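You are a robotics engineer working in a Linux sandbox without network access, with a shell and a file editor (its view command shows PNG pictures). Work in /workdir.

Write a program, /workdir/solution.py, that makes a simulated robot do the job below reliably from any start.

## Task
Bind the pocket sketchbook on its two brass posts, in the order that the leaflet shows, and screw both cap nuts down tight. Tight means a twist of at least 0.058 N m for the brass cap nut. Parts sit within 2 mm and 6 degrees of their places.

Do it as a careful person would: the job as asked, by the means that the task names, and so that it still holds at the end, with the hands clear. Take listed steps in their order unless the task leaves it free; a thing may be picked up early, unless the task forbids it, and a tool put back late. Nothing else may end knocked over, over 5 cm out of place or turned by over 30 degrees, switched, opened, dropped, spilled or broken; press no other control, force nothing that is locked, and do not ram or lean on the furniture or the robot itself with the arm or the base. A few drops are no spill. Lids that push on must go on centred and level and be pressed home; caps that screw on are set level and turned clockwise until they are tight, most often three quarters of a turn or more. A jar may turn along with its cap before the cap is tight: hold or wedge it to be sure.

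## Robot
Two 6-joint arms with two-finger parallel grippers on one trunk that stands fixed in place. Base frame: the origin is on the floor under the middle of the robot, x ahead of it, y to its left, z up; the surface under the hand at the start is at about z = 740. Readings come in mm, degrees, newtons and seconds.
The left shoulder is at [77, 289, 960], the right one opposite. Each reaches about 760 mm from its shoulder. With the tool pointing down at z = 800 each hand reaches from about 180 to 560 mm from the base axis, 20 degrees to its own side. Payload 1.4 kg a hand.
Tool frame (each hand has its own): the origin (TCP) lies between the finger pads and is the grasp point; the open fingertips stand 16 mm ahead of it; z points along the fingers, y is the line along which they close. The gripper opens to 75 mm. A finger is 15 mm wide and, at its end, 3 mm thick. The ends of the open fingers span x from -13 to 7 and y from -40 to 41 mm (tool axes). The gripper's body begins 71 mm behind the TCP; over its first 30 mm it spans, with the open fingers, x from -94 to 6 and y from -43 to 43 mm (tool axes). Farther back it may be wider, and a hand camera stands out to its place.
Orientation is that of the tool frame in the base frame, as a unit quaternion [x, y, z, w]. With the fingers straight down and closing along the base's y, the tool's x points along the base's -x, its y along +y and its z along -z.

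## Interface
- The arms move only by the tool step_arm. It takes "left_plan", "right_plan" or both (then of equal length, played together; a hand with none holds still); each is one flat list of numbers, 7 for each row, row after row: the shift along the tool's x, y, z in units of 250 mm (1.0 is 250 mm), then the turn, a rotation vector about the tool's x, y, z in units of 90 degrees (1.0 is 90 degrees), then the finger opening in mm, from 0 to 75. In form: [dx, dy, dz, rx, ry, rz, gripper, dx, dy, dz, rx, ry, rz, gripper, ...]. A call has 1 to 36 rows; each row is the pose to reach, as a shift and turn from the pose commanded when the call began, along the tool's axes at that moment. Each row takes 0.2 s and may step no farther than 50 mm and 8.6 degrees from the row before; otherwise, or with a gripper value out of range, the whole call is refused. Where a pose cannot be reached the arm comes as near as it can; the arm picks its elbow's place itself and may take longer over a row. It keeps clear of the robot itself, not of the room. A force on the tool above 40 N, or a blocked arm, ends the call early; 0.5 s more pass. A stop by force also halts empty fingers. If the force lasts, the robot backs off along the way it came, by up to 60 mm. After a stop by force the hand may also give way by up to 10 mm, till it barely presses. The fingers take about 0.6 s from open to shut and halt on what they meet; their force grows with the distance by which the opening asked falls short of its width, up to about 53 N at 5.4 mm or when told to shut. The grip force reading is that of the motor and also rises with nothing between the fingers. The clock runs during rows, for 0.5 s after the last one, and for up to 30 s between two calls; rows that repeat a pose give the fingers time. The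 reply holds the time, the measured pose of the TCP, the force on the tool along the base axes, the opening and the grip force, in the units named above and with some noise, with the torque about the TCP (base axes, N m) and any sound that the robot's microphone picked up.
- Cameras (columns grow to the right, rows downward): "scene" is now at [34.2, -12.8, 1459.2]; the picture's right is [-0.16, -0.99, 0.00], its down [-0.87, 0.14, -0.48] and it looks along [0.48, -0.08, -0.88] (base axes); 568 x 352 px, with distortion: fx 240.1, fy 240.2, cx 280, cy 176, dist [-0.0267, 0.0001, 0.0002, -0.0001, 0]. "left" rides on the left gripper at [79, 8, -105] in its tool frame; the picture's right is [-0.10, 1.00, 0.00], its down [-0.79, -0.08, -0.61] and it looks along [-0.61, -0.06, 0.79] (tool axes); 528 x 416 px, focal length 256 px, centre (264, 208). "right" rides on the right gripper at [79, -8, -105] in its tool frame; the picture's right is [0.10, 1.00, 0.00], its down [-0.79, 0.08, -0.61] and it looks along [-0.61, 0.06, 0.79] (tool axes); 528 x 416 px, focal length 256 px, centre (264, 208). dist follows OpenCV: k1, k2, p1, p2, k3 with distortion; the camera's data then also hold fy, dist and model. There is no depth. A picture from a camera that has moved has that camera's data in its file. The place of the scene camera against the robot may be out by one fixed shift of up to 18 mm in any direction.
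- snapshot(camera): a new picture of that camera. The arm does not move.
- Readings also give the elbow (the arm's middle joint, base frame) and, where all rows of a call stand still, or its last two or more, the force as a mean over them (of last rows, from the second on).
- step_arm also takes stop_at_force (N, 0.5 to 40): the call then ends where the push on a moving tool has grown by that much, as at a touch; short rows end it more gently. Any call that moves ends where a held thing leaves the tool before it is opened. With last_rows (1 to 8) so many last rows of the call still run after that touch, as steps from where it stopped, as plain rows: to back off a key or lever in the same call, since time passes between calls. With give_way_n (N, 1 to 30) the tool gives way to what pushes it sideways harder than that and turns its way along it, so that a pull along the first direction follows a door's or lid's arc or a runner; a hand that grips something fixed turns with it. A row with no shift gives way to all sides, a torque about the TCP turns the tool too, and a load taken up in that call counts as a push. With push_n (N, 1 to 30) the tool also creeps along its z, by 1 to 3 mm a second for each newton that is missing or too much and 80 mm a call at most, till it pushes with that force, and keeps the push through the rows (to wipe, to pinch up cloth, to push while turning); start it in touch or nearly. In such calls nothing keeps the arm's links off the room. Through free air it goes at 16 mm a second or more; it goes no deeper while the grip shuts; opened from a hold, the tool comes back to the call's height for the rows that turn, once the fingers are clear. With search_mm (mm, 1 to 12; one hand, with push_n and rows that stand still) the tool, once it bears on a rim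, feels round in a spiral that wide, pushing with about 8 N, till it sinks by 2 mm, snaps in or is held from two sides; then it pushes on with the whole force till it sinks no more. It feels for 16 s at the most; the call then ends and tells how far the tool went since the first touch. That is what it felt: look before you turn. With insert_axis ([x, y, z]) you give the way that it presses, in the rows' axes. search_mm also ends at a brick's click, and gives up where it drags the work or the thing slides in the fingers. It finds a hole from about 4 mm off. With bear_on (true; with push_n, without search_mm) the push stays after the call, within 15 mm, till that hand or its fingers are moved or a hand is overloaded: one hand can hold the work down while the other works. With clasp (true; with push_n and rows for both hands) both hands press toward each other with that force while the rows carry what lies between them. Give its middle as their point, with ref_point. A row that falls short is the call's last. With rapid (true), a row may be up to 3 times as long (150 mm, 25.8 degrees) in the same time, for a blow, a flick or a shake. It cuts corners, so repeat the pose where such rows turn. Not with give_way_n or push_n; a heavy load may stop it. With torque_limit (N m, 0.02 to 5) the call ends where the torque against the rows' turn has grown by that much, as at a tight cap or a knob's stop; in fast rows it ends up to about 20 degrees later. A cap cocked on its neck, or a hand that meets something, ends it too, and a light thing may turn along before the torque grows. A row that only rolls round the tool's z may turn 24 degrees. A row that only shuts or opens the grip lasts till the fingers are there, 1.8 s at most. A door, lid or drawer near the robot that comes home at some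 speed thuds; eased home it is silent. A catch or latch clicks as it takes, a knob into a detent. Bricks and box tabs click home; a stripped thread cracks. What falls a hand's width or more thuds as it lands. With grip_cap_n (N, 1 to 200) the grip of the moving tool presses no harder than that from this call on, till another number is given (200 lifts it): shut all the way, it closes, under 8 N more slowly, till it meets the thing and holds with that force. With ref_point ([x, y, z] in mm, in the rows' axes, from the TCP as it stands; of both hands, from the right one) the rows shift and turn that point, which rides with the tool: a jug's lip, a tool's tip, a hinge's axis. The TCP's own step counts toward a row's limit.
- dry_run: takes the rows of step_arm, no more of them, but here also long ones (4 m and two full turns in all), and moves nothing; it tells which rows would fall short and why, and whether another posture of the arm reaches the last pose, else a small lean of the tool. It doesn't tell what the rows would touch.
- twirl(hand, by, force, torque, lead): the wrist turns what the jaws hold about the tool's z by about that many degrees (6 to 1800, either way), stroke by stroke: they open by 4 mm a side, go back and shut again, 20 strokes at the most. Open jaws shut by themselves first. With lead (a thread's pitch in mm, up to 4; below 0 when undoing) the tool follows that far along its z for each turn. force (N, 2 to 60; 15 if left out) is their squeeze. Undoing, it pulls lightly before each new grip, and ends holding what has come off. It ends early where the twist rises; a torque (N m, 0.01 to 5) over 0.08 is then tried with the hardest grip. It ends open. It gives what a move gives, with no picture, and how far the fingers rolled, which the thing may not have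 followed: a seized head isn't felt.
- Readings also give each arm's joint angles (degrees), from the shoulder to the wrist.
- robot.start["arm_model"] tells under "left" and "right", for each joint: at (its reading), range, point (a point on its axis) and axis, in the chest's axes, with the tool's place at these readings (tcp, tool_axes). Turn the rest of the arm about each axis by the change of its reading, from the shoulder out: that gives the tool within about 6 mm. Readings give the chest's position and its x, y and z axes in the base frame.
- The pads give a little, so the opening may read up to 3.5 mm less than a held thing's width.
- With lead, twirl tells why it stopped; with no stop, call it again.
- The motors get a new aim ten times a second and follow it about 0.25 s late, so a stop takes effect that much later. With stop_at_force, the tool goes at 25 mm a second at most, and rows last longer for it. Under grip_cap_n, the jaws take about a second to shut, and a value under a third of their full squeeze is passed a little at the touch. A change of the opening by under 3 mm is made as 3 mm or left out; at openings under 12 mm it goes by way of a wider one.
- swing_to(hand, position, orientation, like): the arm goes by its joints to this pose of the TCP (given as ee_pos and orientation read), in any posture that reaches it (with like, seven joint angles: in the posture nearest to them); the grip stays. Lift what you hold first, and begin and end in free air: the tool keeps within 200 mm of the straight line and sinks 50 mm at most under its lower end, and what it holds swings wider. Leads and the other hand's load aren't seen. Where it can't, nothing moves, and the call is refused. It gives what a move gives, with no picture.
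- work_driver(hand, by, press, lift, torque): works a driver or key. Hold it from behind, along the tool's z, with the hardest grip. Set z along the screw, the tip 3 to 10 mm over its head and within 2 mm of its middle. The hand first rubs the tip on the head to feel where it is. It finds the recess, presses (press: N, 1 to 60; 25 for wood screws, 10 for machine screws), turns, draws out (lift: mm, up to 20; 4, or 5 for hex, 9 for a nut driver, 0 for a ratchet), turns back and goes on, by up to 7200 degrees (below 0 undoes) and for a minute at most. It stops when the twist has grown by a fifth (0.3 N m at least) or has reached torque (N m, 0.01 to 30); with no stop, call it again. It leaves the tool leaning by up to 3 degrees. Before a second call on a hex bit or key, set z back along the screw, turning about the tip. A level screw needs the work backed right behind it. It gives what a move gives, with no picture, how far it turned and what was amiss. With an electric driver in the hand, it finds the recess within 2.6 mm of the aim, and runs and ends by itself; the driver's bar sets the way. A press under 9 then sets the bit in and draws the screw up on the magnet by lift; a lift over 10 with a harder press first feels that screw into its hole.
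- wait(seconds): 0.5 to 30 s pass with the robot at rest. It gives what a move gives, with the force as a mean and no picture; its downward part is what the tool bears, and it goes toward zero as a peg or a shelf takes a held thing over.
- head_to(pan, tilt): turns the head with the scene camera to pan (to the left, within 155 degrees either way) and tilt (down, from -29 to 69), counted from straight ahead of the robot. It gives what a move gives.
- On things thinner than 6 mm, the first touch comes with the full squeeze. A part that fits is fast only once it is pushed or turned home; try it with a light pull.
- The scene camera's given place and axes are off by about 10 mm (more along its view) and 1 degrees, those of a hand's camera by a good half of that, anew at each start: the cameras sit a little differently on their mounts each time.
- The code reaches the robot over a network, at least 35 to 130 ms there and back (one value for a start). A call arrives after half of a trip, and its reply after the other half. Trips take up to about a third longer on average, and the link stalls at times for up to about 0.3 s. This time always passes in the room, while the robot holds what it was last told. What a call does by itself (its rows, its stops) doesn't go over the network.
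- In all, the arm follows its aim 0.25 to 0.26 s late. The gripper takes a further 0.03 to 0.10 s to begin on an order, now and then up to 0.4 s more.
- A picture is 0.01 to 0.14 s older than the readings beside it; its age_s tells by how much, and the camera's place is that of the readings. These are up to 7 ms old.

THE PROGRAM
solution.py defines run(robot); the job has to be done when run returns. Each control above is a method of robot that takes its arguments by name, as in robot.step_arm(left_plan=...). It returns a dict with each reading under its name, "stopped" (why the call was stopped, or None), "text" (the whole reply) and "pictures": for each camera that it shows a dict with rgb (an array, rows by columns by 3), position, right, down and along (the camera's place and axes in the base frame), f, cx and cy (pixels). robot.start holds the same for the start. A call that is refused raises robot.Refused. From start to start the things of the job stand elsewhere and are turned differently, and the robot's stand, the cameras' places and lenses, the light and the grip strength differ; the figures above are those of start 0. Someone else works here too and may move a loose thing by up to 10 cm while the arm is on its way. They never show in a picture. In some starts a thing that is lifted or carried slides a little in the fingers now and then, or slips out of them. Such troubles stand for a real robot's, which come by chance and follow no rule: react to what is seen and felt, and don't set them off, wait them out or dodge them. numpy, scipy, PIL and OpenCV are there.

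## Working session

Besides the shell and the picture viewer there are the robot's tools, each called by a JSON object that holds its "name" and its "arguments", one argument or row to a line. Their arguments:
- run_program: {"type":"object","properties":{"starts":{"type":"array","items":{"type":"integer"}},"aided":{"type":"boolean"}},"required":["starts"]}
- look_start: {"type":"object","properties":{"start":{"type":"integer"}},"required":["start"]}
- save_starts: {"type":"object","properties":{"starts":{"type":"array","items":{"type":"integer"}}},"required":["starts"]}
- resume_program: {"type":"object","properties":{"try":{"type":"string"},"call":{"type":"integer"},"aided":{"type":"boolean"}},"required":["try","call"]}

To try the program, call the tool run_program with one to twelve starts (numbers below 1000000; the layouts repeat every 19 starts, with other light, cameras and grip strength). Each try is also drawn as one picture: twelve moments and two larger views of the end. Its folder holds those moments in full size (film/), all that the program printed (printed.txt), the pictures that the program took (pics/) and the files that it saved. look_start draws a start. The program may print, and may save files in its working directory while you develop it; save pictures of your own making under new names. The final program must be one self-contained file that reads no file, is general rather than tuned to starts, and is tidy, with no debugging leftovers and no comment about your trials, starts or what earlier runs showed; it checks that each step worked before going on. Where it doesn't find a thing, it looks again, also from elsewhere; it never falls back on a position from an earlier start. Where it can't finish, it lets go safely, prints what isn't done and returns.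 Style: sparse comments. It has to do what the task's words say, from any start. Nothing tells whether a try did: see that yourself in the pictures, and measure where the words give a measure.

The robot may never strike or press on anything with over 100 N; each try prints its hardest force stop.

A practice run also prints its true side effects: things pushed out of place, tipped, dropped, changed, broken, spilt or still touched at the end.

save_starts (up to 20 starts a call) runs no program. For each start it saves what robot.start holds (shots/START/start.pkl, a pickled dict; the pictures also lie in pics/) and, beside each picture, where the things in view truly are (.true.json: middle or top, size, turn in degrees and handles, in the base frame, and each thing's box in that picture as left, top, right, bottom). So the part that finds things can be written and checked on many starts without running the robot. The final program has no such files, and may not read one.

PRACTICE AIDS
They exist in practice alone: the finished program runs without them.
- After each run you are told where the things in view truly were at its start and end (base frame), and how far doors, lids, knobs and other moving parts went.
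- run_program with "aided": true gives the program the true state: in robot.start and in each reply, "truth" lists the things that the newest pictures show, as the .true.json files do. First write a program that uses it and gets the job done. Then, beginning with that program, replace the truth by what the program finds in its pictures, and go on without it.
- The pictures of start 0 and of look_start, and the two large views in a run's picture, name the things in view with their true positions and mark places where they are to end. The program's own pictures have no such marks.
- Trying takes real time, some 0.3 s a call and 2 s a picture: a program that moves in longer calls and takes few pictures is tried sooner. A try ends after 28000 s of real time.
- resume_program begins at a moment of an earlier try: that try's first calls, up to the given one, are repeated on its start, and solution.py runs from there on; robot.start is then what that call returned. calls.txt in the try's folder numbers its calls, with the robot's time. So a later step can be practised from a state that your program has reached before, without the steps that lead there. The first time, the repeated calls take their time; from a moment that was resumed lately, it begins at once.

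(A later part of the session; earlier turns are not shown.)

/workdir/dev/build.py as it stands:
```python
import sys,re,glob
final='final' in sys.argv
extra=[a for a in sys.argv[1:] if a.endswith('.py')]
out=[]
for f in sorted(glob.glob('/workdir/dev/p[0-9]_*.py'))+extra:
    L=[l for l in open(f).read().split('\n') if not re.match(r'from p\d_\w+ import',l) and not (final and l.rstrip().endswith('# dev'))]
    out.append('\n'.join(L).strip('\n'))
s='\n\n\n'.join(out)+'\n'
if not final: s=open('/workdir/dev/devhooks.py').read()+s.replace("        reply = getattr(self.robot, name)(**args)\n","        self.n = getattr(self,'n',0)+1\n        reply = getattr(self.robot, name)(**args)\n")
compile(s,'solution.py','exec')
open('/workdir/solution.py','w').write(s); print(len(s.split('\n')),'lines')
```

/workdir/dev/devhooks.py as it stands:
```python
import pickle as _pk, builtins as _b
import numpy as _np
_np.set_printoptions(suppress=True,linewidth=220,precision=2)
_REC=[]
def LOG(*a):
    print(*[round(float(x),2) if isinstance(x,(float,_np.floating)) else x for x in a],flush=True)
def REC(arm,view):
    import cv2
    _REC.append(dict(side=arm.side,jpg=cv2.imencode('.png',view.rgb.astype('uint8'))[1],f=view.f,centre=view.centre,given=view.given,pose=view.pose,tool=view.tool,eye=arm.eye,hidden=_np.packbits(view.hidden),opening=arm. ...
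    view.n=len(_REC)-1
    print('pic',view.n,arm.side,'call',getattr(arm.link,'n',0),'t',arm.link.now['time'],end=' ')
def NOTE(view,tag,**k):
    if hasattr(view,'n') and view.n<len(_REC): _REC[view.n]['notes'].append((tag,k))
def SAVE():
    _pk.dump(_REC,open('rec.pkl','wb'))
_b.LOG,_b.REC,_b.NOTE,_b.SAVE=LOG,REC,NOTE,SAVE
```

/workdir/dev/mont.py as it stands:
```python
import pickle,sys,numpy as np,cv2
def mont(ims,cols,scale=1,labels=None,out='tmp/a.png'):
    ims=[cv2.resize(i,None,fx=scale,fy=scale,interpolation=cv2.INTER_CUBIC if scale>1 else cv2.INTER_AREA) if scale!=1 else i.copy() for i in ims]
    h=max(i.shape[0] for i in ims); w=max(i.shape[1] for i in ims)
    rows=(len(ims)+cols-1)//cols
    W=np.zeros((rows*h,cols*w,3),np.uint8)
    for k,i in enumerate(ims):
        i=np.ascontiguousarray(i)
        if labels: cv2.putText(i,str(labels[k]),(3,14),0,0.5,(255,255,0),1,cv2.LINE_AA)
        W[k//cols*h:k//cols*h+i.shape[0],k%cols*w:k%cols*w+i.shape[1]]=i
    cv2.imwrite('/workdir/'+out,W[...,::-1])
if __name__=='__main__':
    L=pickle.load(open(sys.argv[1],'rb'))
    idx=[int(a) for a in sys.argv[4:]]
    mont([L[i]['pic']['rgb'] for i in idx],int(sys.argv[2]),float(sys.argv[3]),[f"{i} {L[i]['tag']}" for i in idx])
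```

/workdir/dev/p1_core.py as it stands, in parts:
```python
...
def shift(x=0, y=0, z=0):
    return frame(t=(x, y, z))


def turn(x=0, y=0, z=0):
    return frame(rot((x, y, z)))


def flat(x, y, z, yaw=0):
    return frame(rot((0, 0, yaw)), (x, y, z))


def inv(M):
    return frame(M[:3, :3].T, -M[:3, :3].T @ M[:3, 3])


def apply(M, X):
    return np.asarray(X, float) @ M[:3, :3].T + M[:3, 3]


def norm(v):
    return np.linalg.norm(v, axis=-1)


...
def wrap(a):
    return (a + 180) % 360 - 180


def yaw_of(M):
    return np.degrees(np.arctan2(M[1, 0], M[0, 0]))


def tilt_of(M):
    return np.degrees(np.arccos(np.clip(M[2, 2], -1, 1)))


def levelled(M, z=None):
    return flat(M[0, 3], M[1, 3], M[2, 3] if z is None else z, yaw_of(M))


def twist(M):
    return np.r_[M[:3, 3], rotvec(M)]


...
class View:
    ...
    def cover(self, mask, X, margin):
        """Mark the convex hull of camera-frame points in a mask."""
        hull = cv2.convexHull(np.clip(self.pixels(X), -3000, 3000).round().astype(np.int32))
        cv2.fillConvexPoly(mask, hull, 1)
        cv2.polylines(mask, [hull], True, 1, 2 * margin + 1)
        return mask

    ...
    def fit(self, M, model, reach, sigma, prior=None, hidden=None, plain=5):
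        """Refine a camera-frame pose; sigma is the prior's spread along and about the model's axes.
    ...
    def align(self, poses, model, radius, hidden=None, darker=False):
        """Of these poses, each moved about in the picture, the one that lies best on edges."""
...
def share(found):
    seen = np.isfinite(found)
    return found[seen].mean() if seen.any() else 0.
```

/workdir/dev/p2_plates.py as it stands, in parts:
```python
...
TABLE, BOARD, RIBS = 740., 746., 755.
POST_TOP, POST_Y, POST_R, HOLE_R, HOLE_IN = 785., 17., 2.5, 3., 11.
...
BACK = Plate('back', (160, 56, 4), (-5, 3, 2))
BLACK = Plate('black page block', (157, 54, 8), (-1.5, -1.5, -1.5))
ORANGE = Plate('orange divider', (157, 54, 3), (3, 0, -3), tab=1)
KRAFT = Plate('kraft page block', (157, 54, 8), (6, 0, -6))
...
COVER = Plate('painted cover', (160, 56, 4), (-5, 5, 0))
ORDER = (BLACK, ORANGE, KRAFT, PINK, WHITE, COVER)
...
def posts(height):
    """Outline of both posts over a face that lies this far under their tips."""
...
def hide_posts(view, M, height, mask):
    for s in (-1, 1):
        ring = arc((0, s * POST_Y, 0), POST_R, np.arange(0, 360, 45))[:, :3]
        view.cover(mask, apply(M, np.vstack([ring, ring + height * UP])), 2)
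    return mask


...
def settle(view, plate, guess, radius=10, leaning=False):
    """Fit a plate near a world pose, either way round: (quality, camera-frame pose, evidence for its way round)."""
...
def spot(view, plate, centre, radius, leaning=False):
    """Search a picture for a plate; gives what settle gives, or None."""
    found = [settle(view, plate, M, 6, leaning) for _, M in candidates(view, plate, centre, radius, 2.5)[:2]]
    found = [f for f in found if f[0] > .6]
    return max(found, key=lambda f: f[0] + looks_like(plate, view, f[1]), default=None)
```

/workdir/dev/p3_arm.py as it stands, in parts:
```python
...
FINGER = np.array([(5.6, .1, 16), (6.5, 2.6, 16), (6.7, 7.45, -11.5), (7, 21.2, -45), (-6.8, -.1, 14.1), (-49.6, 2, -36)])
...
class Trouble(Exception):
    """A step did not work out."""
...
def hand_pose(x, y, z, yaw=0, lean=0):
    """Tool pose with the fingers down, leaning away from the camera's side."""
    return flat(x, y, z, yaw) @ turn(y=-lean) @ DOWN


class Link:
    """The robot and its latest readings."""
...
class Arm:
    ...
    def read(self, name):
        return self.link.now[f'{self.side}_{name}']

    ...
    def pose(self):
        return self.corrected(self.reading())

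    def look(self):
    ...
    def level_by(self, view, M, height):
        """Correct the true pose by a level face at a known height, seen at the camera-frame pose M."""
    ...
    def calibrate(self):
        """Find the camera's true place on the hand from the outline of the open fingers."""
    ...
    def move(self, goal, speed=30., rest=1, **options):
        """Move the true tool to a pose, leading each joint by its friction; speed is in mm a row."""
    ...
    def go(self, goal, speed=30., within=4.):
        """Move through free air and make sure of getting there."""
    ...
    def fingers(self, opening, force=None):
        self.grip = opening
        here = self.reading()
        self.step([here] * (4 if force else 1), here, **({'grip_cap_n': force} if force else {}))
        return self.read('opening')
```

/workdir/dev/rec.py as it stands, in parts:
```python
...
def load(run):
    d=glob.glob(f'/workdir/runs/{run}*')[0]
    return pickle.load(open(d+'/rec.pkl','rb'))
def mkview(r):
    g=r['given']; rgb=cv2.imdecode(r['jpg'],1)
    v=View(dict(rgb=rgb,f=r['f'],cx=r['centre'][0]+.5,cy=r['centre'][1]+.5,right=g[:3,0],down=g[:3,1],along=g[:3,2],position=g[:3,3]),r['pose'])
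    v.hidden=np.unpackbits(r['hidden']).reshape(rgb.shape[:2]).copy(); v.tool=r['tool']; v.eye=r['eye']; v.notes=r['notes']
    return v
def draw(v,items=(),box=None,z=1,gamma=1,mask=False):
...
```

View /workdir/tmp/b.png

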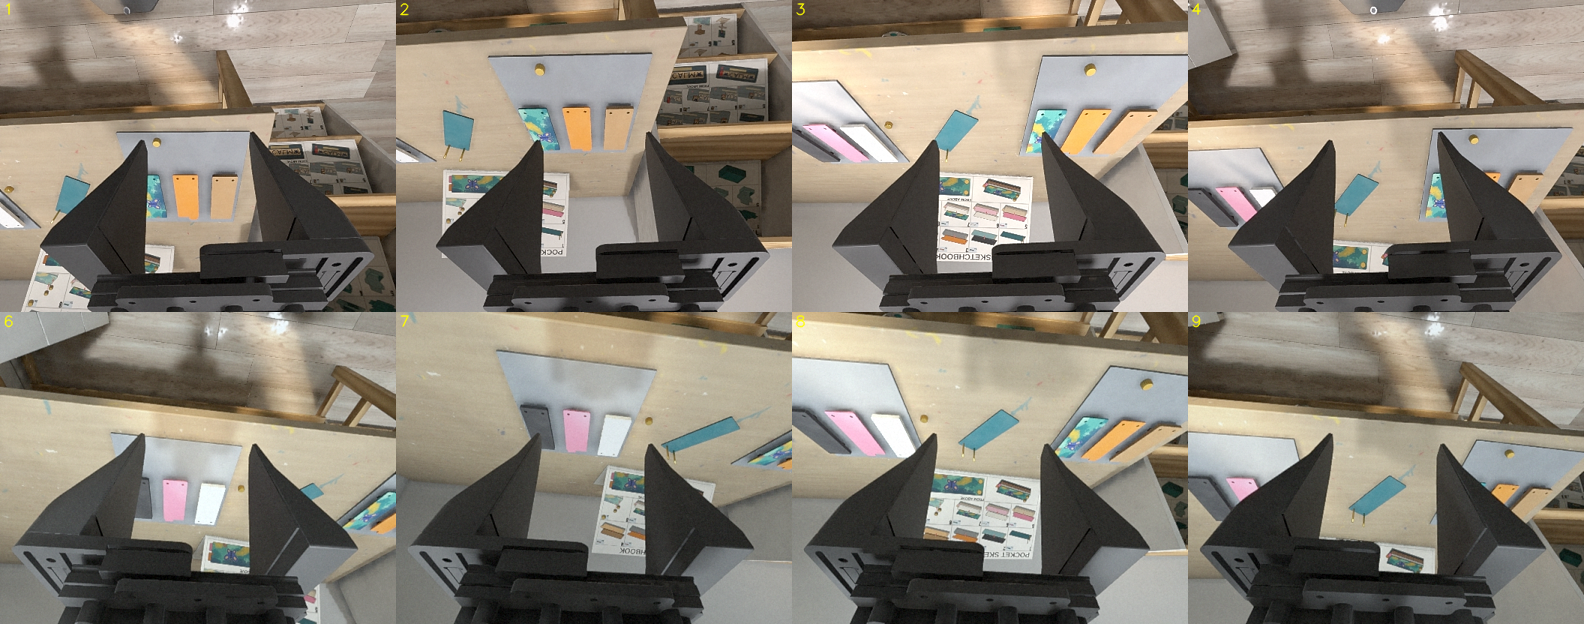

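View /workdir/tmp/a.png

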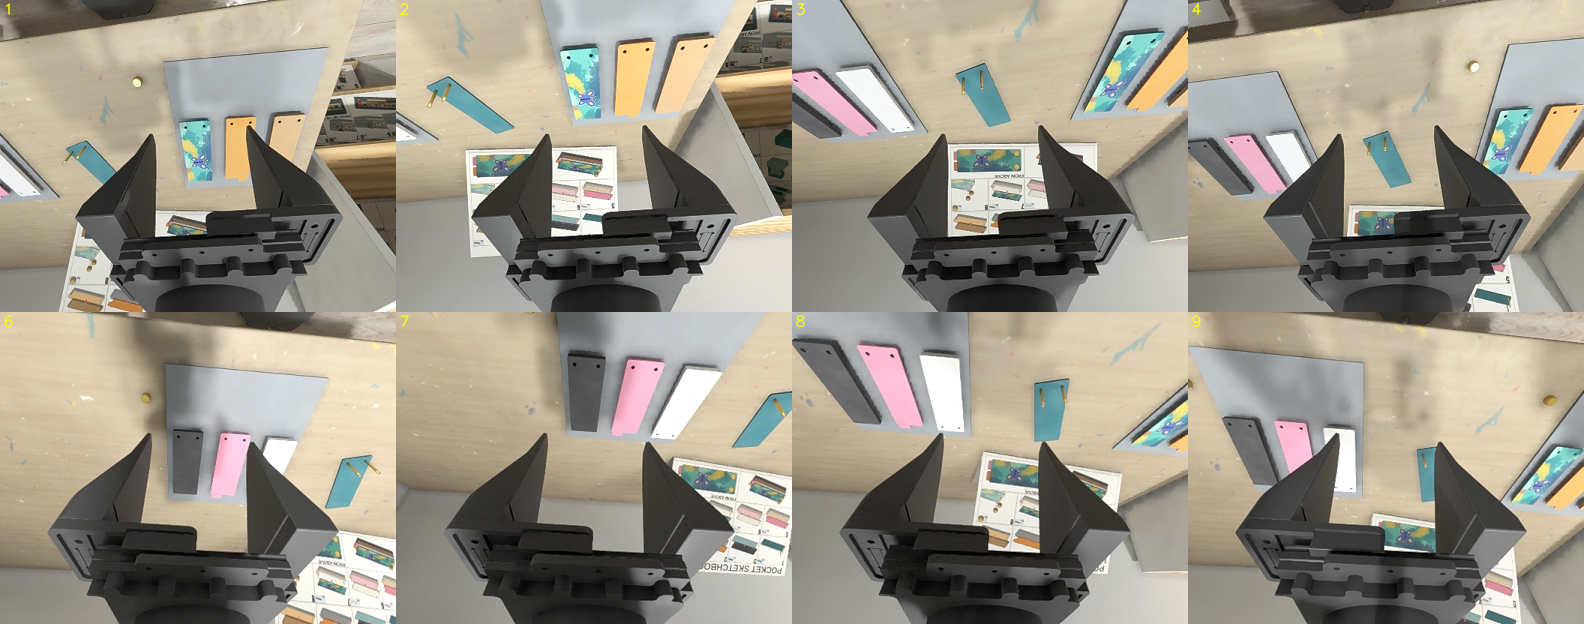

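```bash
cd /workdir; cat > dev/t_spot.py <<'E'
from rec import *
import json,time
def truth(n):
    T=json.load(open(f'/workdir/shots/{n%19}/pics/000_scene.true.json'))['things']
    return {t['name']:t for t in T}
for run,n in(('006_start12',12),('006_start9',9)):
    R=load(run); T=truth(n); ims=[]
    for i in (1,2,3,4,6,7,8,9):
        v=mkview(R[i]); items=[]
        for p in (BACK,)+ORDER:
            side=0 if p is BACK else 1 if p in(KRAFT,ORANGE,COVER) else -1
            c=(470,side*290,(TABLE if p is BACK else RIBS)+p.thick)
            t0=time.time(); f=spot(v,p,c,230)
            t=T.get('sketchbook back' if p is BACK else p.name)
            if f:
                W=v.pose@f[1]; m=apply(W,(p.mid+(5.5 if p.tab else 0),0,0))
                LOG(n,i,p.name,f[0],f[2],m-np.r_[t['centre'][:2],c[2]] if t else m,wrap(yaw_of(W)-t['yaw']) if t else yaw_of(W),tilt_of(W),time.time()-t0)
                items.append((f[1],p.model))
        ims.append(draw(v,items))
    mont(ims,4,.9,out=f'tmp/s{n}.png')
E
python3 dev/t_spot.py
```

```text
12 1 back 0.97 0.7 [-24.76  -2.37 -10.32] -2.1 2.66 0.22
12 1 black page block 0.71 0.08 [ -5.61 226.3   -8.06] 1.7 7.68 0.21
12 1 orange divider 0.97 0.97 [-11.22  -7.99 -11.6 ] -2.3 2.94 0.27
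12 1 kraft page block 0.9 0.5 [-17.35  -7.55 -10.93] -2.86 2.12 0.22
12 2 back 0.79 0.52 [-33.77  11.47 -19.22] 0.14 4.84 0.2
12 2 black page block 0.65 0.25 [-47.1  257.06  -2.46] 2.11 7.15 0.21
12 2 orange divider 0.78 0.47 [-17.35  -1.75 -13.16] -1.66 0.26 0.21
12 2 kraft page block 0.92 0.43 [-14.72  -1.75 -14.11] -2.72 2.38 0.21
12 2 painted cover 0.95 0.7 [-15.82   0.73 -12.49] -1.6 3.27 0.21
12 3 back 1.0 0.9 [-11.39   8.43  -8.2 ] -1.33 3.39 0.21
12 3 black page block 0.91 0.35 [-70.44  63.22   3.2 ] 1.15 5.66 0.2
12 3 orange divider 0.97 0.9 [ 6.09  7.04 -3.13] -2.14 2.87 0.2
12 3 kraft page block 0.93 0.97 [4.52 4.95 3.3 ] -2.01 3.08 0.2
12 3 pink divider 0.84 0.67 [-25.95  22.42 -14.77] -2.77 2.98 0.2
12 3 white page block 0.92 0.23 [-35.81  24.63  -6.38] -1.22 2.86 0.2
12 3 painted cover 0.96 0.33 [ 3.25  7.63 -6.57] -1.95 2.89 0.2
12 4 back 1.0 0.28 [-12.99   5.13  -6.36] -1.36 3.3 0.16
12 4 black page block 0.97 0.9 [-37.84  31.91  -5.19] -4.34 4.87 0.21
12 4 kraft page block 0.86 0.05 [ 29.54 149.63  -4.66] 92.85 3.99 0.22
12 4 pink divider 0.98 0.48 [-33.48  32.41   1.63] 0.46 3.13 0.2
12 6 pink divider 1.0 0.65 [-21.27   1.33 -27.22] -0.16 3.29 0.21
12 6 white page block 0.98 0.32 [-33.95  -0.75 -20.14] -0.73 3.1 0.22
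12 6 painted cover 0.68 0.18 [-75.79 -30.44   0.73] 172.24 2.08 0.21
12 7 back 0.95 0.29 [-50.98 -33.36   2.47] -1.49 8.74 0.21
12 7 black page block 0.81 0.1 [-47.94   7.97 -17.99] 0.32 5.65 0.22
12 7 pink divider 0.75 0.77 [-17.18   1.79 -25.48] 0.56 3.05 0.22
12 7 white page block 0.82 0.5 [-38.36  -0.58 -25.66] -0.89 1.97 0.23
12 8 back 0.77 0.61 [-46.07 -19.    -8.78] -5.43 10.24 0.19
12 8 black page block 0.97 0.37 [-37.29  -6.7    6.52] 2.18 2.98 0.22
12 8 kraft page block 0.74 0.28 [-94.82 -88.87   5.28] -6.38 1.43 0.2
12 8 pink divider 0.78 0.73 [-21.34 -11.5    0.94] 2.64 2.69 0.18
12 8 white page block 0.93 0.25 [-34.68 -11.56   2.3 ] 3.05 0.66 0.18
12 9 back 0.98 0.97 [-12.27 -29.41 -27.77] -1.28 5.06 0.17
12 9 black page block 0.7 0.38 [-33.86  -6.29   9.52] 3.43 1.8 0.17
12 9 pink divider 0.63 0.15 [-79.94  -2.86   1.43] 95.3 1.53 0.15
9 1 back 0.98 0.44 [-11.67  12.01   3.14] 2.73 3.0 0.19
9 1 orange divider 0.99 0.79 [-9.4   2.2  -8.26] 0.93 2.56 0.2
9 1 white page block 0.88 0.35 [13.23 11.81 -0.83] -178.97 2.54 0.19
9 1 painted cover 0.95 0.13 [-7.14  2.11 -9.07] 0.8 2.26 0.2
9 2 back 0.98 0.78 [-1.83 -0.97 -9.15] 1.27 2.16 0.21
9 2 orange divider 0.95 0.27 [-15.65  -0.76  -5.8 ] 0.43 1.95 0.18
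9 2 kraft page block 0.94 0.4 [-12.52 -85.17 -13.76] 0.82 2.67 0.21
9 2 painted cover 0.92 0.3 [-10.91   0.09  -9.43] -179.09 0.57 0.2
9 3 back 0.99 0.88 [-6.44  8.7  -4.89] 1.02 2.41 0.18
9 3 orange divider 0.95 0.35 [-12.6    2.99  -1.03] 1.6 2.82 0.21
9 3 kraft page block 0.88 0.35 [-21.17 -84.42  -3.38] -0.29 1.05 0.22
9 3 pink divider 0.96 0.96 [-1.42 11.78 -3.38] 0.65 2.36 0.2
9 3 white page block 1.0 1.0 [-2.03  9.23 -4.56] 0.79 2.15 0.21
9 3 painted cover 0.86 0.1 [-17.72   2.28   1.5 ] 0.01 1.48 0.2
9 4 back 0.99 0.83 [-7.53 12.02 -4.5 ] 1.32 2.81 0.21
9 4 orange divider 0.97 0.9 [-12.71  10.33  -2.35] 1.21 2.71 0.2
9 4 kraft page block 0.91 0.8 [-15.72 -74.24  -7.52] 0.82 2.41 0.2
9 4 pink divider 0.99 0.8 [ 1.17 11.27 -7.49] 1.5 2.07 0.2
9 4 white page block 0.89 0.35 [-4.4  15.18 -0.29] 1.73 1.8 0.19
9 4 painted cover 0.97 0.27 [-9.49 12.02 -5.38] 1.02 2.51 0.19
9 6 back 0.99 0.92 [-9.9   6.81 -5.15] 1.28 0.97 0.21
9 6 black page block 1.0 0.43 [-4.8   3.89 -4.29] 1.17 1.04 0.22
9 6 pink divider 1.0 0.27 [-6.8   3.81 -2.14] 1.07 1.02 0.21
9 6 white page block 0.92 0.27 [-10.31 -81.3   -7.08] -178.92 1.08 0.21
9 7 back 1.0 0.68 [-7.52  3.6  -7.11] 1.19 0.88 0.22
9 7 black page block 1.0 0.53 [-2.08  1.51 -5.04] 0.89 0.88 0.21
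9 7 pink divider 0.99 0.5 [-4.63  1.32 -3.05] 0.99 0.89 0.21
9 7 white page block 1.0 0.8 [-8.1  -0.64 -0.99] 1.26 1.53 0.21
9 7 painted cover 0.61 0.03 [ 235.81 -204.79  -20.29] 86.36 2.56 0.22
9 8 back 0.99 0.93 [-4.13  1.38 -4.32] 1.19 0.95 0.21
9 8 pink divider 0.99 0.53 [-0.42  1.68 -0.98] 0.96 1.52 0.2
9 8 white page block 1.0 0.8 [-4.42  1.99  1.45] 0.76 1.45 0.2
9 8 painted cover 0.74 0.08 [  1.34  19.56 -18.25] 176.72 3.14 0.22
9 9 back 0.83 0.59 [-4.21  1.77 -4.29] 0.96 1.28 0.18
9 9 black page block 0.99 0.97 [ 0.03  0.66 -4.66] 0.92 0.95 0.21
9 9 orange divider 0.74 0.35 [-10.9   -4.26   2.21] 2.55 2.62 0.18
9 9 kraft page block 0.7 0.35 [-11.59 -93.99   0.35] -0.64 0.25 0.2
9 9 pink divider 0.97 0.08 [-2.72  2.71 -0.38] 0.81 0.81 0.2
9 9 white page block 1.0 0.73 [-4.84  2.02 -0.18] 0.77 1.28 0.2
9 9 painted cover 0.92 0.23 [-7.85  1.11 -1.92] 0.45 1.37 0.2
```

```bash
cd /workdir; python3 - <<'E'
import pickle
L=pickle.load(open('runs/004_start0/log.pkl','rb'))
print([(i,l['tag']) for i,l in enumerate(L)])
E
cat runs/006_start9/printed.txt | tail -30; ls runs/006_start9; cat runs/006_start9/calls.txt | head -20
```

```text
[(0, 'open75'), (1, 'open55'), (2, 'open30'), (3, 'open15'), (4, 'open0'), (5, 'painted cover 840'), (6, 'painted cover 795'), (7, 'orange divider 840'), (8, 'orange divider 795'), (9, 'kraft page block 840'), (10, 'kraft page block 795'), (11, 'nut 840'), (12, 'nut 785'), (13, 'low view'), (14, 'black page block 840'), (15, 'black page block 795'), (16, 'pink divider 840'), (17, 'pink divider 795'), (18, 'white page block 840'), (19, 'white page block 795'), (20, 'nut 840'), (21, 'nut 785'), (22, 'back 0'), (23, 'back 60'), (24, 'back 121'), (25, 'back 121 840'), (26, 'back 121 810'), (27, 'back 121 790'), (28, 'post'), (29, 'post')]
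(np.float64(263.9850563952438), np.float64(252.25766588946308), np.float64(74.04978061984326)) [ -44.03    0.06 -166.28] [ 60.  300.1 960. ] 19.96 [-31.07  74.    67.89  96.26  -0.22  30.84] [31.1, 15.9, 0.0, 81.8, 82.4, 89.8, 30.9] [-0. -0. -0.  0. -0. -0.]
(np.float64(264.02925974217317), np.float64(252.2454756779594), np.float64(74.0300077912204)) [ -43.99   -0.07 -166.24] [  60.  -299.9  960. ] 20.0 [ 34.35  68.44  70.85  87.56   0.25 -34.12] [34.4, 21.5, 0.0, 84.7, 73.8, 89.8, 34.2] [ 0. -0.  0.  0. -0. -0.]
[-1.2   0.3   0.6   0.46 -0.34  0.23] 17.56
pic 0 left call 5 t 10.1 calibrate left 0.98 [ 2.08 -5.6  13.39 -0.31 -0.15 -0.13]
pic 1 left call 6 t 10.1 [-0.89 -0.4  -0.61 -0.36 -0.49 -0.05] 37.73
pic 2 left call 8 t 12.4 [ 0.52 -1.1   1.3  -0.25  0.1  -0.07] 32.72
pic 3 left call 10 t 15.3 [-0.4   0.3   1.4  -0.46 -0.34 -0.23] 15.4
pic 4 left call 12 t 17.3 [ 1.9  -0.6   1.4  -0.11  0.   -0.11] 17.58
pic 5 right call 15 t 23.2 calibrate right 0.98 [ 0.68 -8.62  5.23  0.26  0.37  0.05]
pic 6 right call 16 t 23.2 [ 1.08  1.5   0.53  0.   -0.01  0.  ] 37.75
pic 7 right call 19 t 26.4 [ 1.02  1.3   0.66  0.11  0.1  -0.02] 32.75
pic 8 right call 22 t 30.3 [ 0.5   2.2  -2.1   0.11 -0.34 -0.23] 15.44
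pic 9 right call 24 t 32.4 calls.txt
film
film.png
pics
printed.txt
rec.pkl
solution.py
1 3.4 s step_arm
2 4.4 s step_arm
3 8.2 s step_arm
4 10.1 s step_arm
5 10.2 s snapshot
6 10.4 s snapshot
7 12.4 s step_arm
8 12.5 s snapshot
9 15.3 s step_arm
10 15.3 s snapshot
11 17.3 s step_arm
12 17.4 s snapshot
13 21.2 s step_arm
14 23.2 s step_arm
15 23.3 s snapshot
16 23.5 s snapshot
17 25.5 s step_arm
18 26.4 s step_arm
19 26.5 s snapshot
20 29.3 s step_arm
```

```bash
cd /workdir; python3 dev/mont.py runs/004_start0/log.pkl 3 1 11 12 20 21 26 27 10 15 28
```

```text
(no output)
```

View /workdir/tmp/a.png

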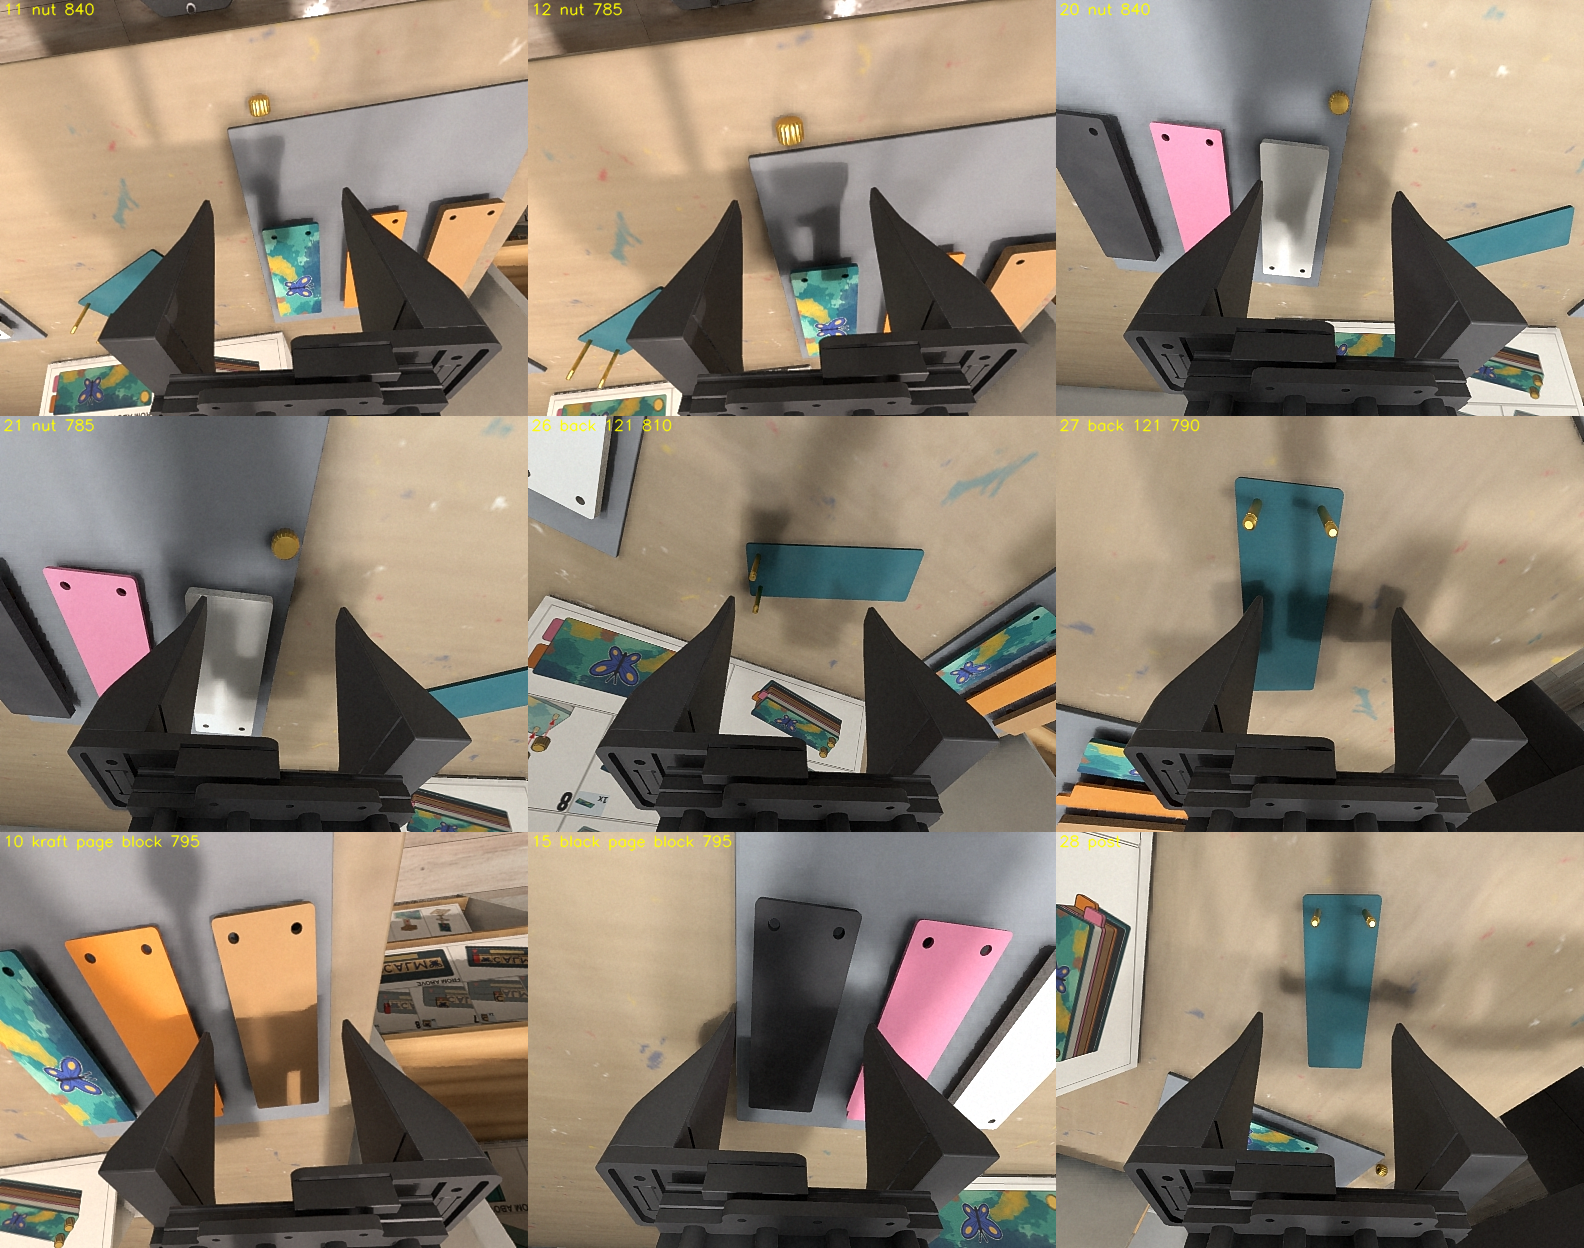

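```bash
cd /workdir; python3 - <<'E'
import pickle,sys; sys.path.insert(0,'dev')
from mont import mont
L=pickle.load(open('runs/004_start0/log.pkl','rb'))
ims=[]
for i,(u,v) in ((11,(260,105)),(12,(262,130)),(20,(283,102)),(21,(285,128)),(28,(325,337)),(27,(195,100)),(27,(272,105))):
    ims.append(L[i]['pic']['rgb'][v-24:v+24,u-24:u+24])
mont(ims,4,8)
E
```

```text
(no output)
```

View /workdir/tmp/a.png

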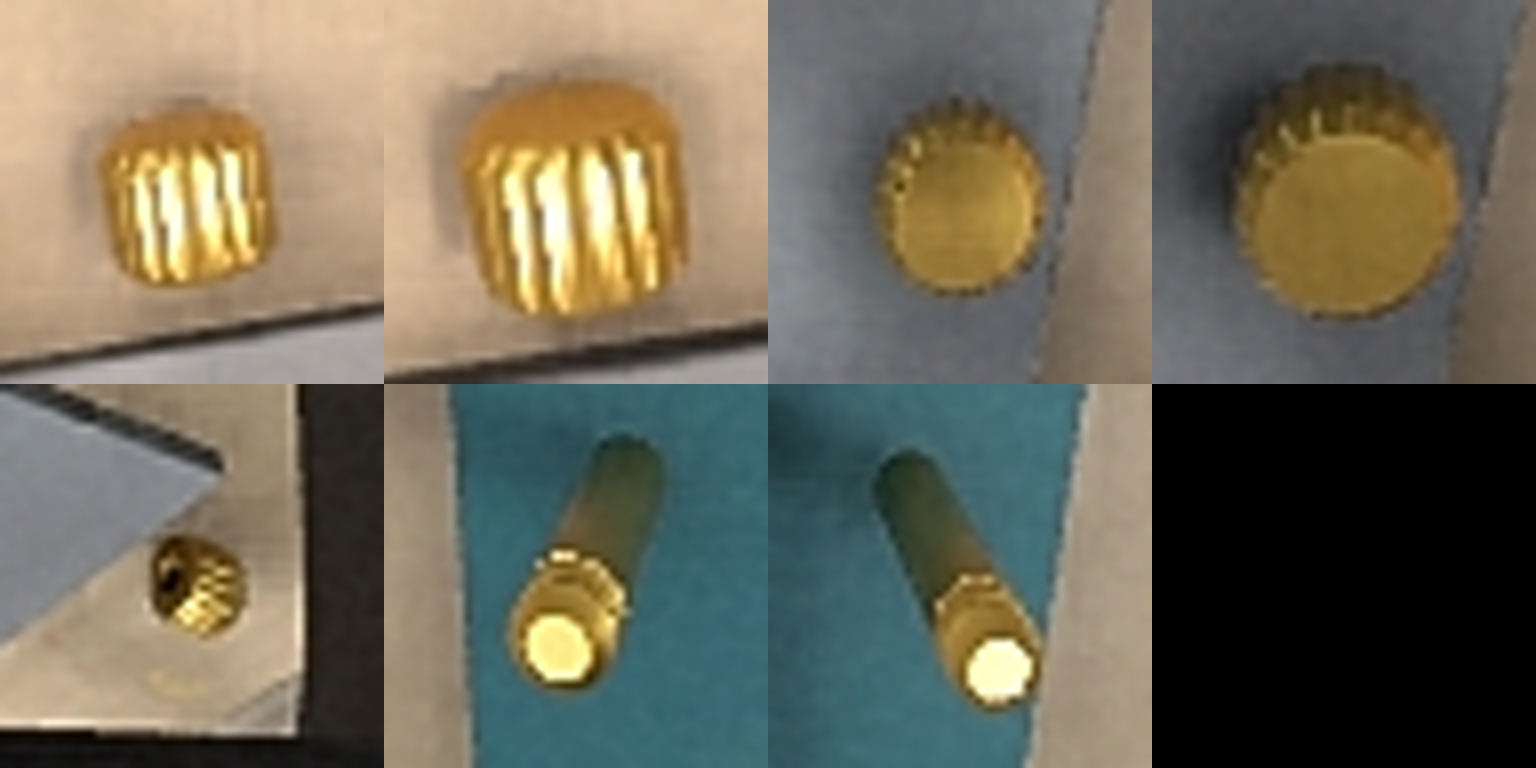

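```bash
cd /workdir; cat > dev/x_thread.py <<'E'
def tip_drop(lean):
    """How far the fingertips reach under the TCP."""
    return max(FINGER[[0, 1, 4]] @ (np.sin(np.radians(lean)), 0, np.cos(np.radians(lean))))


def grasp(plate, x, lean, under, yaw=0):
    return hand_pose(x, 0, tip_drop(lean) - plate.thick - under, yaw, lean)


class Job:
    def __init__(self, robot):
        self.link = Link(robot)
        self.left, self.right = self.arms = [Arm(self.link, side) for side in ('left', 'right')]
        self.places, self.stack = {}, [BACK]

    def travel(self, arm, goal, height=835.):
        here = arm.pose()
        if norm((goal - here)[:2, 3]) > 25:
            if here[2, 3] < height - 5:
                arm.go(shift(z=height - here[2, 3]) @ here, within=8)
            if goal[2, 3] < height - 5:
                arm.go(shift(z=height - goal[2, 3]) @ goal, within=8)
        arm.go(goal)

    def park(self, arm):
        self.travel(arm, hand_pose(230, arm.sign * 400, 930))

    def see(self, arm, plate, z, radius):
        view = arm.look()
        quality, M, way = settle(view, plate, self.places[plate], radius)
        NOTE(view, 'see', M=M, rows=plate.model)  # dev
        LOG('see', plate.name, quality, way, twist(inv(self.places[plate]) @ view.pose @ M))  # dev
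        if quality < .6:
            raise Trouble('lost')
        arm.level_by(view, M, z)
        self.places[plate] = levelled(view.pose @ M, z)

    def in_hand(self, arm, plate, view, radius=0):
        M = arm.held
        if radius:
            M = view.align([M], plate.model[::2], radius)
        M, found = view.fit(M, plate.model, 4, (2, 2, 2, 2, 3, 1))
        NOTE(view, 'held', M=M, rows=plate.model, found=found)  # dev
        LOG('held', share(found), twist(inv(arm.held) @ M))  # dev
        arm.held = M
        return share(found)

    def pick(self, arm, plate, G, force):
        z = self.places[plate][2, 3]
        arm.grip = 75.
        self.travel(arm, self.places[plate] @ shift(z=65) @ G)
        self.see(arm, plate, z, 30)
        arm.go(self.places[plate] @ shift(z=22) @ G, within=2)
        self.see(arm, plate, z, 8)
        arm.move(self.places[plate] @ G, 10)
        LOG('down', twist(inv(self.places[plate] @ G) @ arm.pose()))
        width = arm.fingers(0., force)
        LOG('width', width, arm.read('finger_force'))
        arm.held = inv(arm.pose() @ arm.eye) @ self.places[plate]
        self.in_hand(arm, plate, arm.look(), 6)
        arm.go(shift(z=25) @ arm.pose(), 10)
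        self.in_hand(arm, plate, arm.look(), 0)

    def thread(self, arm, plate):
        top = self.stack[-1]
        z = TABLE + sum(p.thick for p in self.stack)
        height = POST_TOP - z
        def goal(book, x, gap):
            return book @ shift(x, 0, height + gap + plate.thick) @ inv(arm.eye @ arm.held)
        book = levelled(self.places[BACK], z)
        self.travel(arm, goal(book, 30, 20))
        for x, gap, radius in ((15, 8, 24), (12, 6, 4)):
            view = arm.look()
            self.in_hand(arm, plate, view, 4)
            hidden = view.cover(view.hidden.copy(), apply(arm.held, plate.box), 2)
            M = inv(view.pose) @ book
            M = view.align([M @ shift(z=k) @ turn(z=a) for k in (-6, 0, 6) for a in (-3, 0, 3)], top.outline, radius, hidden)
            model = lambda M: np.vstack([top.outline, posts(height)(M)])
            M, found = view.fit(M, model, 4, (5, 5, 5, 1, 1, 3), hidden=hidden, plain=3)
            NOTE(view, 'book', M=M, rows=model(M), found=found)
            LOG('book', share(found), twist(inv(book) @ view.pose @ M))
            arm.level_by(view, M, z)
            book = levelled(view.pose @ M, z)
            arm.go(goal(book, x, gap), 10, within=2)
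        seat = np.eye(4)
        gaps = [5, 3, 1.5, -3, -8]
        gaps = [g for g in gaps if height + g > 6] + [6 - height]
        k = 0
        for i in range(20):
            view = arm.look()
            self.in_hand(arm, plate, view)
            hidden = view.cover(view.hidden.copy(), apply(arm.held, plate.box), 2)
            M = inv(view.pose) @ book
            M, found = view.fit(M @ seat, top.outline, 5, (2, 2, .5, .15, .15, .5), hidden=hide_posts(view, M, height, hidden.copy()), plain=3)
            NOTE(view, 'top', M=M, rows=top.outline, found=found)
            if i == 0:
                P, f2 = view.fit(M, posts(height), 3, (.5, .5, .05, .05, .05, 1.5), hidden=hidden, plain=3)
                NOTE(view, 'posts', M=P, rows=posts(height)(P), found=f2)
                seat = inv(P) @ M
                LOG('posts', share(f2), twist(seat))
            M = M @ inv(seat)
            d = twist(inv(book) @ view.pose @ M)
            book = view.pose @ M
            e = twist(inv(M @ shift(z=height + plate.thick)) @ arm.held)
            LOG('track', share(found), int(np.isfinite(found).sum()), d, 'ERR', e, arm.read('wrist_force'))
            if k == len(gaps) - 1 and e[2] < gaps[k] + 2:
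                break
            if i > 0 and (norm(e[:2]) + .3 * abs(e[5]) < (1.2, .7, .5, 3, 3, 3)[k]) and k < len(gaps) - 1:
                k += 1
            arm.move(goal(book, 0, gaps[k]), 5)
        arm.fingers(68.)
        arm.look()
        arm.go(shift(z=40) @ arm.pose(), 10)
        self.places[plate] = levelled(book, z + plate.thick)
        self.see(arm, plate, z + plate.thick, 6)
        self.places[BACK] = levelled(self.places[plate], TABLE + 4)
        self.stack.append(plate)


def run(robot):
    import json
    job = Job(robot)
    T = {t['name']: t for t in robot.start['truth']}
    T.setdefault('painted cover', dict(centre=[491, 226], yaw=9))
    for p in (BACK,) + ORDER:
        t = T['sketchbook back' if p is BACK else p.name]
        job.places[p] = flat(*t['centre'][:2], (TABLE if p is BACK else RIBS) + p.thick, t['yaw']) @ shift(-p.mid - 5.5 * bool(p.tab))
    try:
        for a in job.arms:
            job.park(a)
            a.calibrate()
        for p, a in ((BLACK, job.right), (ORANGE, job.left), (KRAFT, job.left)):
            job.pick(a, p, grasp(p, 30, 12, 4), 20)
            job.thread(a, p)
            job.park(a)
    finally:
        SAVE()
E
python3 dev/build.py dev/x_thread.py
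```

```text
779 lines
```

{"name": "run_program", "arguments": {
  "starts": [2],
  "aided": true
}}

```text
start 2: the program crashed; ended at 120 s after 139 calls; force stops 0; side effects: none; picture: runs/007_start2/film.png
truly, at the start (base frame, mm): sketchbook back middle [397.0, 15.0, 762.0], turned 14.0 degrees; black page block middle [481.0, -365.0, 759.0], turned 0.0 degrees; orange divider middle [481.0, 310.0, 756.0], turned 9.0 degrees; kraft page block middle [462.0, 393.0, 759.0], turned 9.0 degrees; pink divider middle [486.0, -280.0, 756.0], turned 0.0 degrees; white page block middle [484.0, -195.0, 759.0], turned 180.0 degrees; painted cover middle [491.0, 226.0, 757.0], turned 9.0 degrees; brass cap nut middle [370.0, 283.0, 752.0], turned 169.0 degrees; brass cap nut middle [352.0, -369.0, 752.0], turned -145.0 degrees; pages board middle [452.0, -280.0, 747.0], turned -90.0 degrees; cover board middle [448.0, 305.0, 747.0], turned -81.0 degrees
truly, at the end (base frame, mm): sketchbook back middle [402.0, 13.0, 762.0], turned 18.0 degrees; black page block middle [401.0, 10.0, 748.0], turned 16.0 degrees; orange divider middle [406.0, 12.0, 753.0], turned 16.0 degrees; kraft page block middle [462.0, 393.0, 759.0], turned 9.0 degrees; pink divider middle [486.0, -280.0, 756.0], turned 0.0 degrees; white page block middle [484.0, -195.0, 759.0], turned -180.0 degrees; painted cover middle [491.0, 226.0, 757.0], turned 9.0 degrees; brass cap nut middle [352.0, -369.0, 752.0], turned -145.0 degrees; pages board middle [452.0, -280.0, 747.0], turned -90.0 degrees; cover board middle [448.0, 305.0, 747.0], turned -81.0 degrees; binding leaflet middle [743.0, 38.0, 873.0], turned -88.0 degrees
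 0.05 -0.02  0.02  0.02] ERR [-0.6   0.2   1.67  0.31 -0.04 -0.12] [1.6, -1.9, -0.3]
pic 47 left call 117 t 104.2 held 0.93 [-0.01  0.   -0.    0.07 -0.03 -0.  ]
track 0.96 76 [ 0.33  0.46 -0.35 -0.02  0.02  0.09] ERR [-0.43  0.14  1.98  0.52  0.02 -0.03] [-1.7, 1.6, 0.4]
pic 48 left call 119 t 105.4 held 0.96 [ 0.04  0.01  1.49 -0.25  2.24  0.02]
track 0.99 76 [-0.25 -0.33 -0.05 -0.02  0.02  0.05] ERR [-0.44  0.4   1.18  0.17  2.18 -0.01] [0.8, -0.9, 2.7]
pic 49 left call 121 t 107.1 held 0.96 [ 0.08  0.06  1.61 -0.22  2.56 -0.07]
track 0.94 62 [-0.1  -0.21  0.55 -0.04  0.01  0.5 ] ERR [ -0.83   0.79 -10.82  -0.11   2.53  -0.5 ] [0.1, -0.8, 0.7]
pic 50 left call 123 t 109.0 held 0.95 [-0.1   0.    0.12 -0.03  0.05 -0.09]
track 0.77 44 [-0.21 -0.44 -0.02 -0.04  0.    0.49] ERR [ -1.     0.67 -22.59   0.24   0.46  -1.11] [1.8, -1.8, 5.8]
pic 51 left call 125 t 110.0 held 0.94 [-0.02 -0.01  0.01  0.04 -0.   -0.  ]
track 0.81 43 [ 0.26 -0.1  -0.18 -0.02 -0.    0.26] ERR [ -0.96   0.48 -22.87   0.32   0.29  -0.96] [-2.7, 2.1, 6.9]
pic 52 left call 127 t 111.2 held 0.96 [ 0.    0.    0.02 -0.02 -0.02  0.03]
track 0.74 42 [ 1.75  0.03 -0.14  0.03 -0.   -0.44] ERR [ -1.44   0.4  -23.27  -0.11   0.07   0.3 ] [-1.0, 0.2, 8.9]
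pic 53 left call 129 t 112.5 held 0.95 [-0.07 -0.02  0.05  0.04  0.04 -0.01]
track 0.69 42 [ 0.54 -0.39  0.03 -0.02  0.    0.3 ] ERR [ -1.34   0.37 -23.13   0.17   0.18   0.05] [-3.1, 1.8, 9.8]
pic 54 left call 131 t 113.7 held 0.93 [ 0.04  0.01 -0.03 -0.04 -0.03 -0.01]
track 0.74 42 [-0.23 -0.53 -0.23 -0.   -0.    0.  ] ERR [ -1.1    0.41 -23.55   0.06   0.1    0.01] [-5.8, 4.6, 10.6]
pic 55 left call 133 t 115.0 held 0.95 [ 0.02  0.02 -0.02 -0.07  0.02 -0.02]
track 0.62 42 [ 1.38 -1.09  0.38  0.03  0.   -0.5 ] ERR [ -1.2    0.31 -23.58   0.39   0.36   0.43] [-3.8, 1.7, 12.4]
pic 56 left call 136 t 116.9 pic 57 left call 139 t 120.3 see orange divider 0.46 0.2 [ 2.33 -1.65 -2.99 -5.27 -0.66 -3.91]
Traceback (most recent call last):
  File "solution.py", line 775, in run
    job.thread(a, p)
    ~~~~~~~~~~^^^^^^
  File "solution.py", line 756, in thread
    self.see(arm, plate, z + plate.thick, 6)
    ~~~~~~~~^^^^^^^^^^^^^^^^^^^^^^^^^^^^^^^^
  File "solution.py", line 675, in see
    raise Trouble('lost')
<run_path>.Trouble: lost
```

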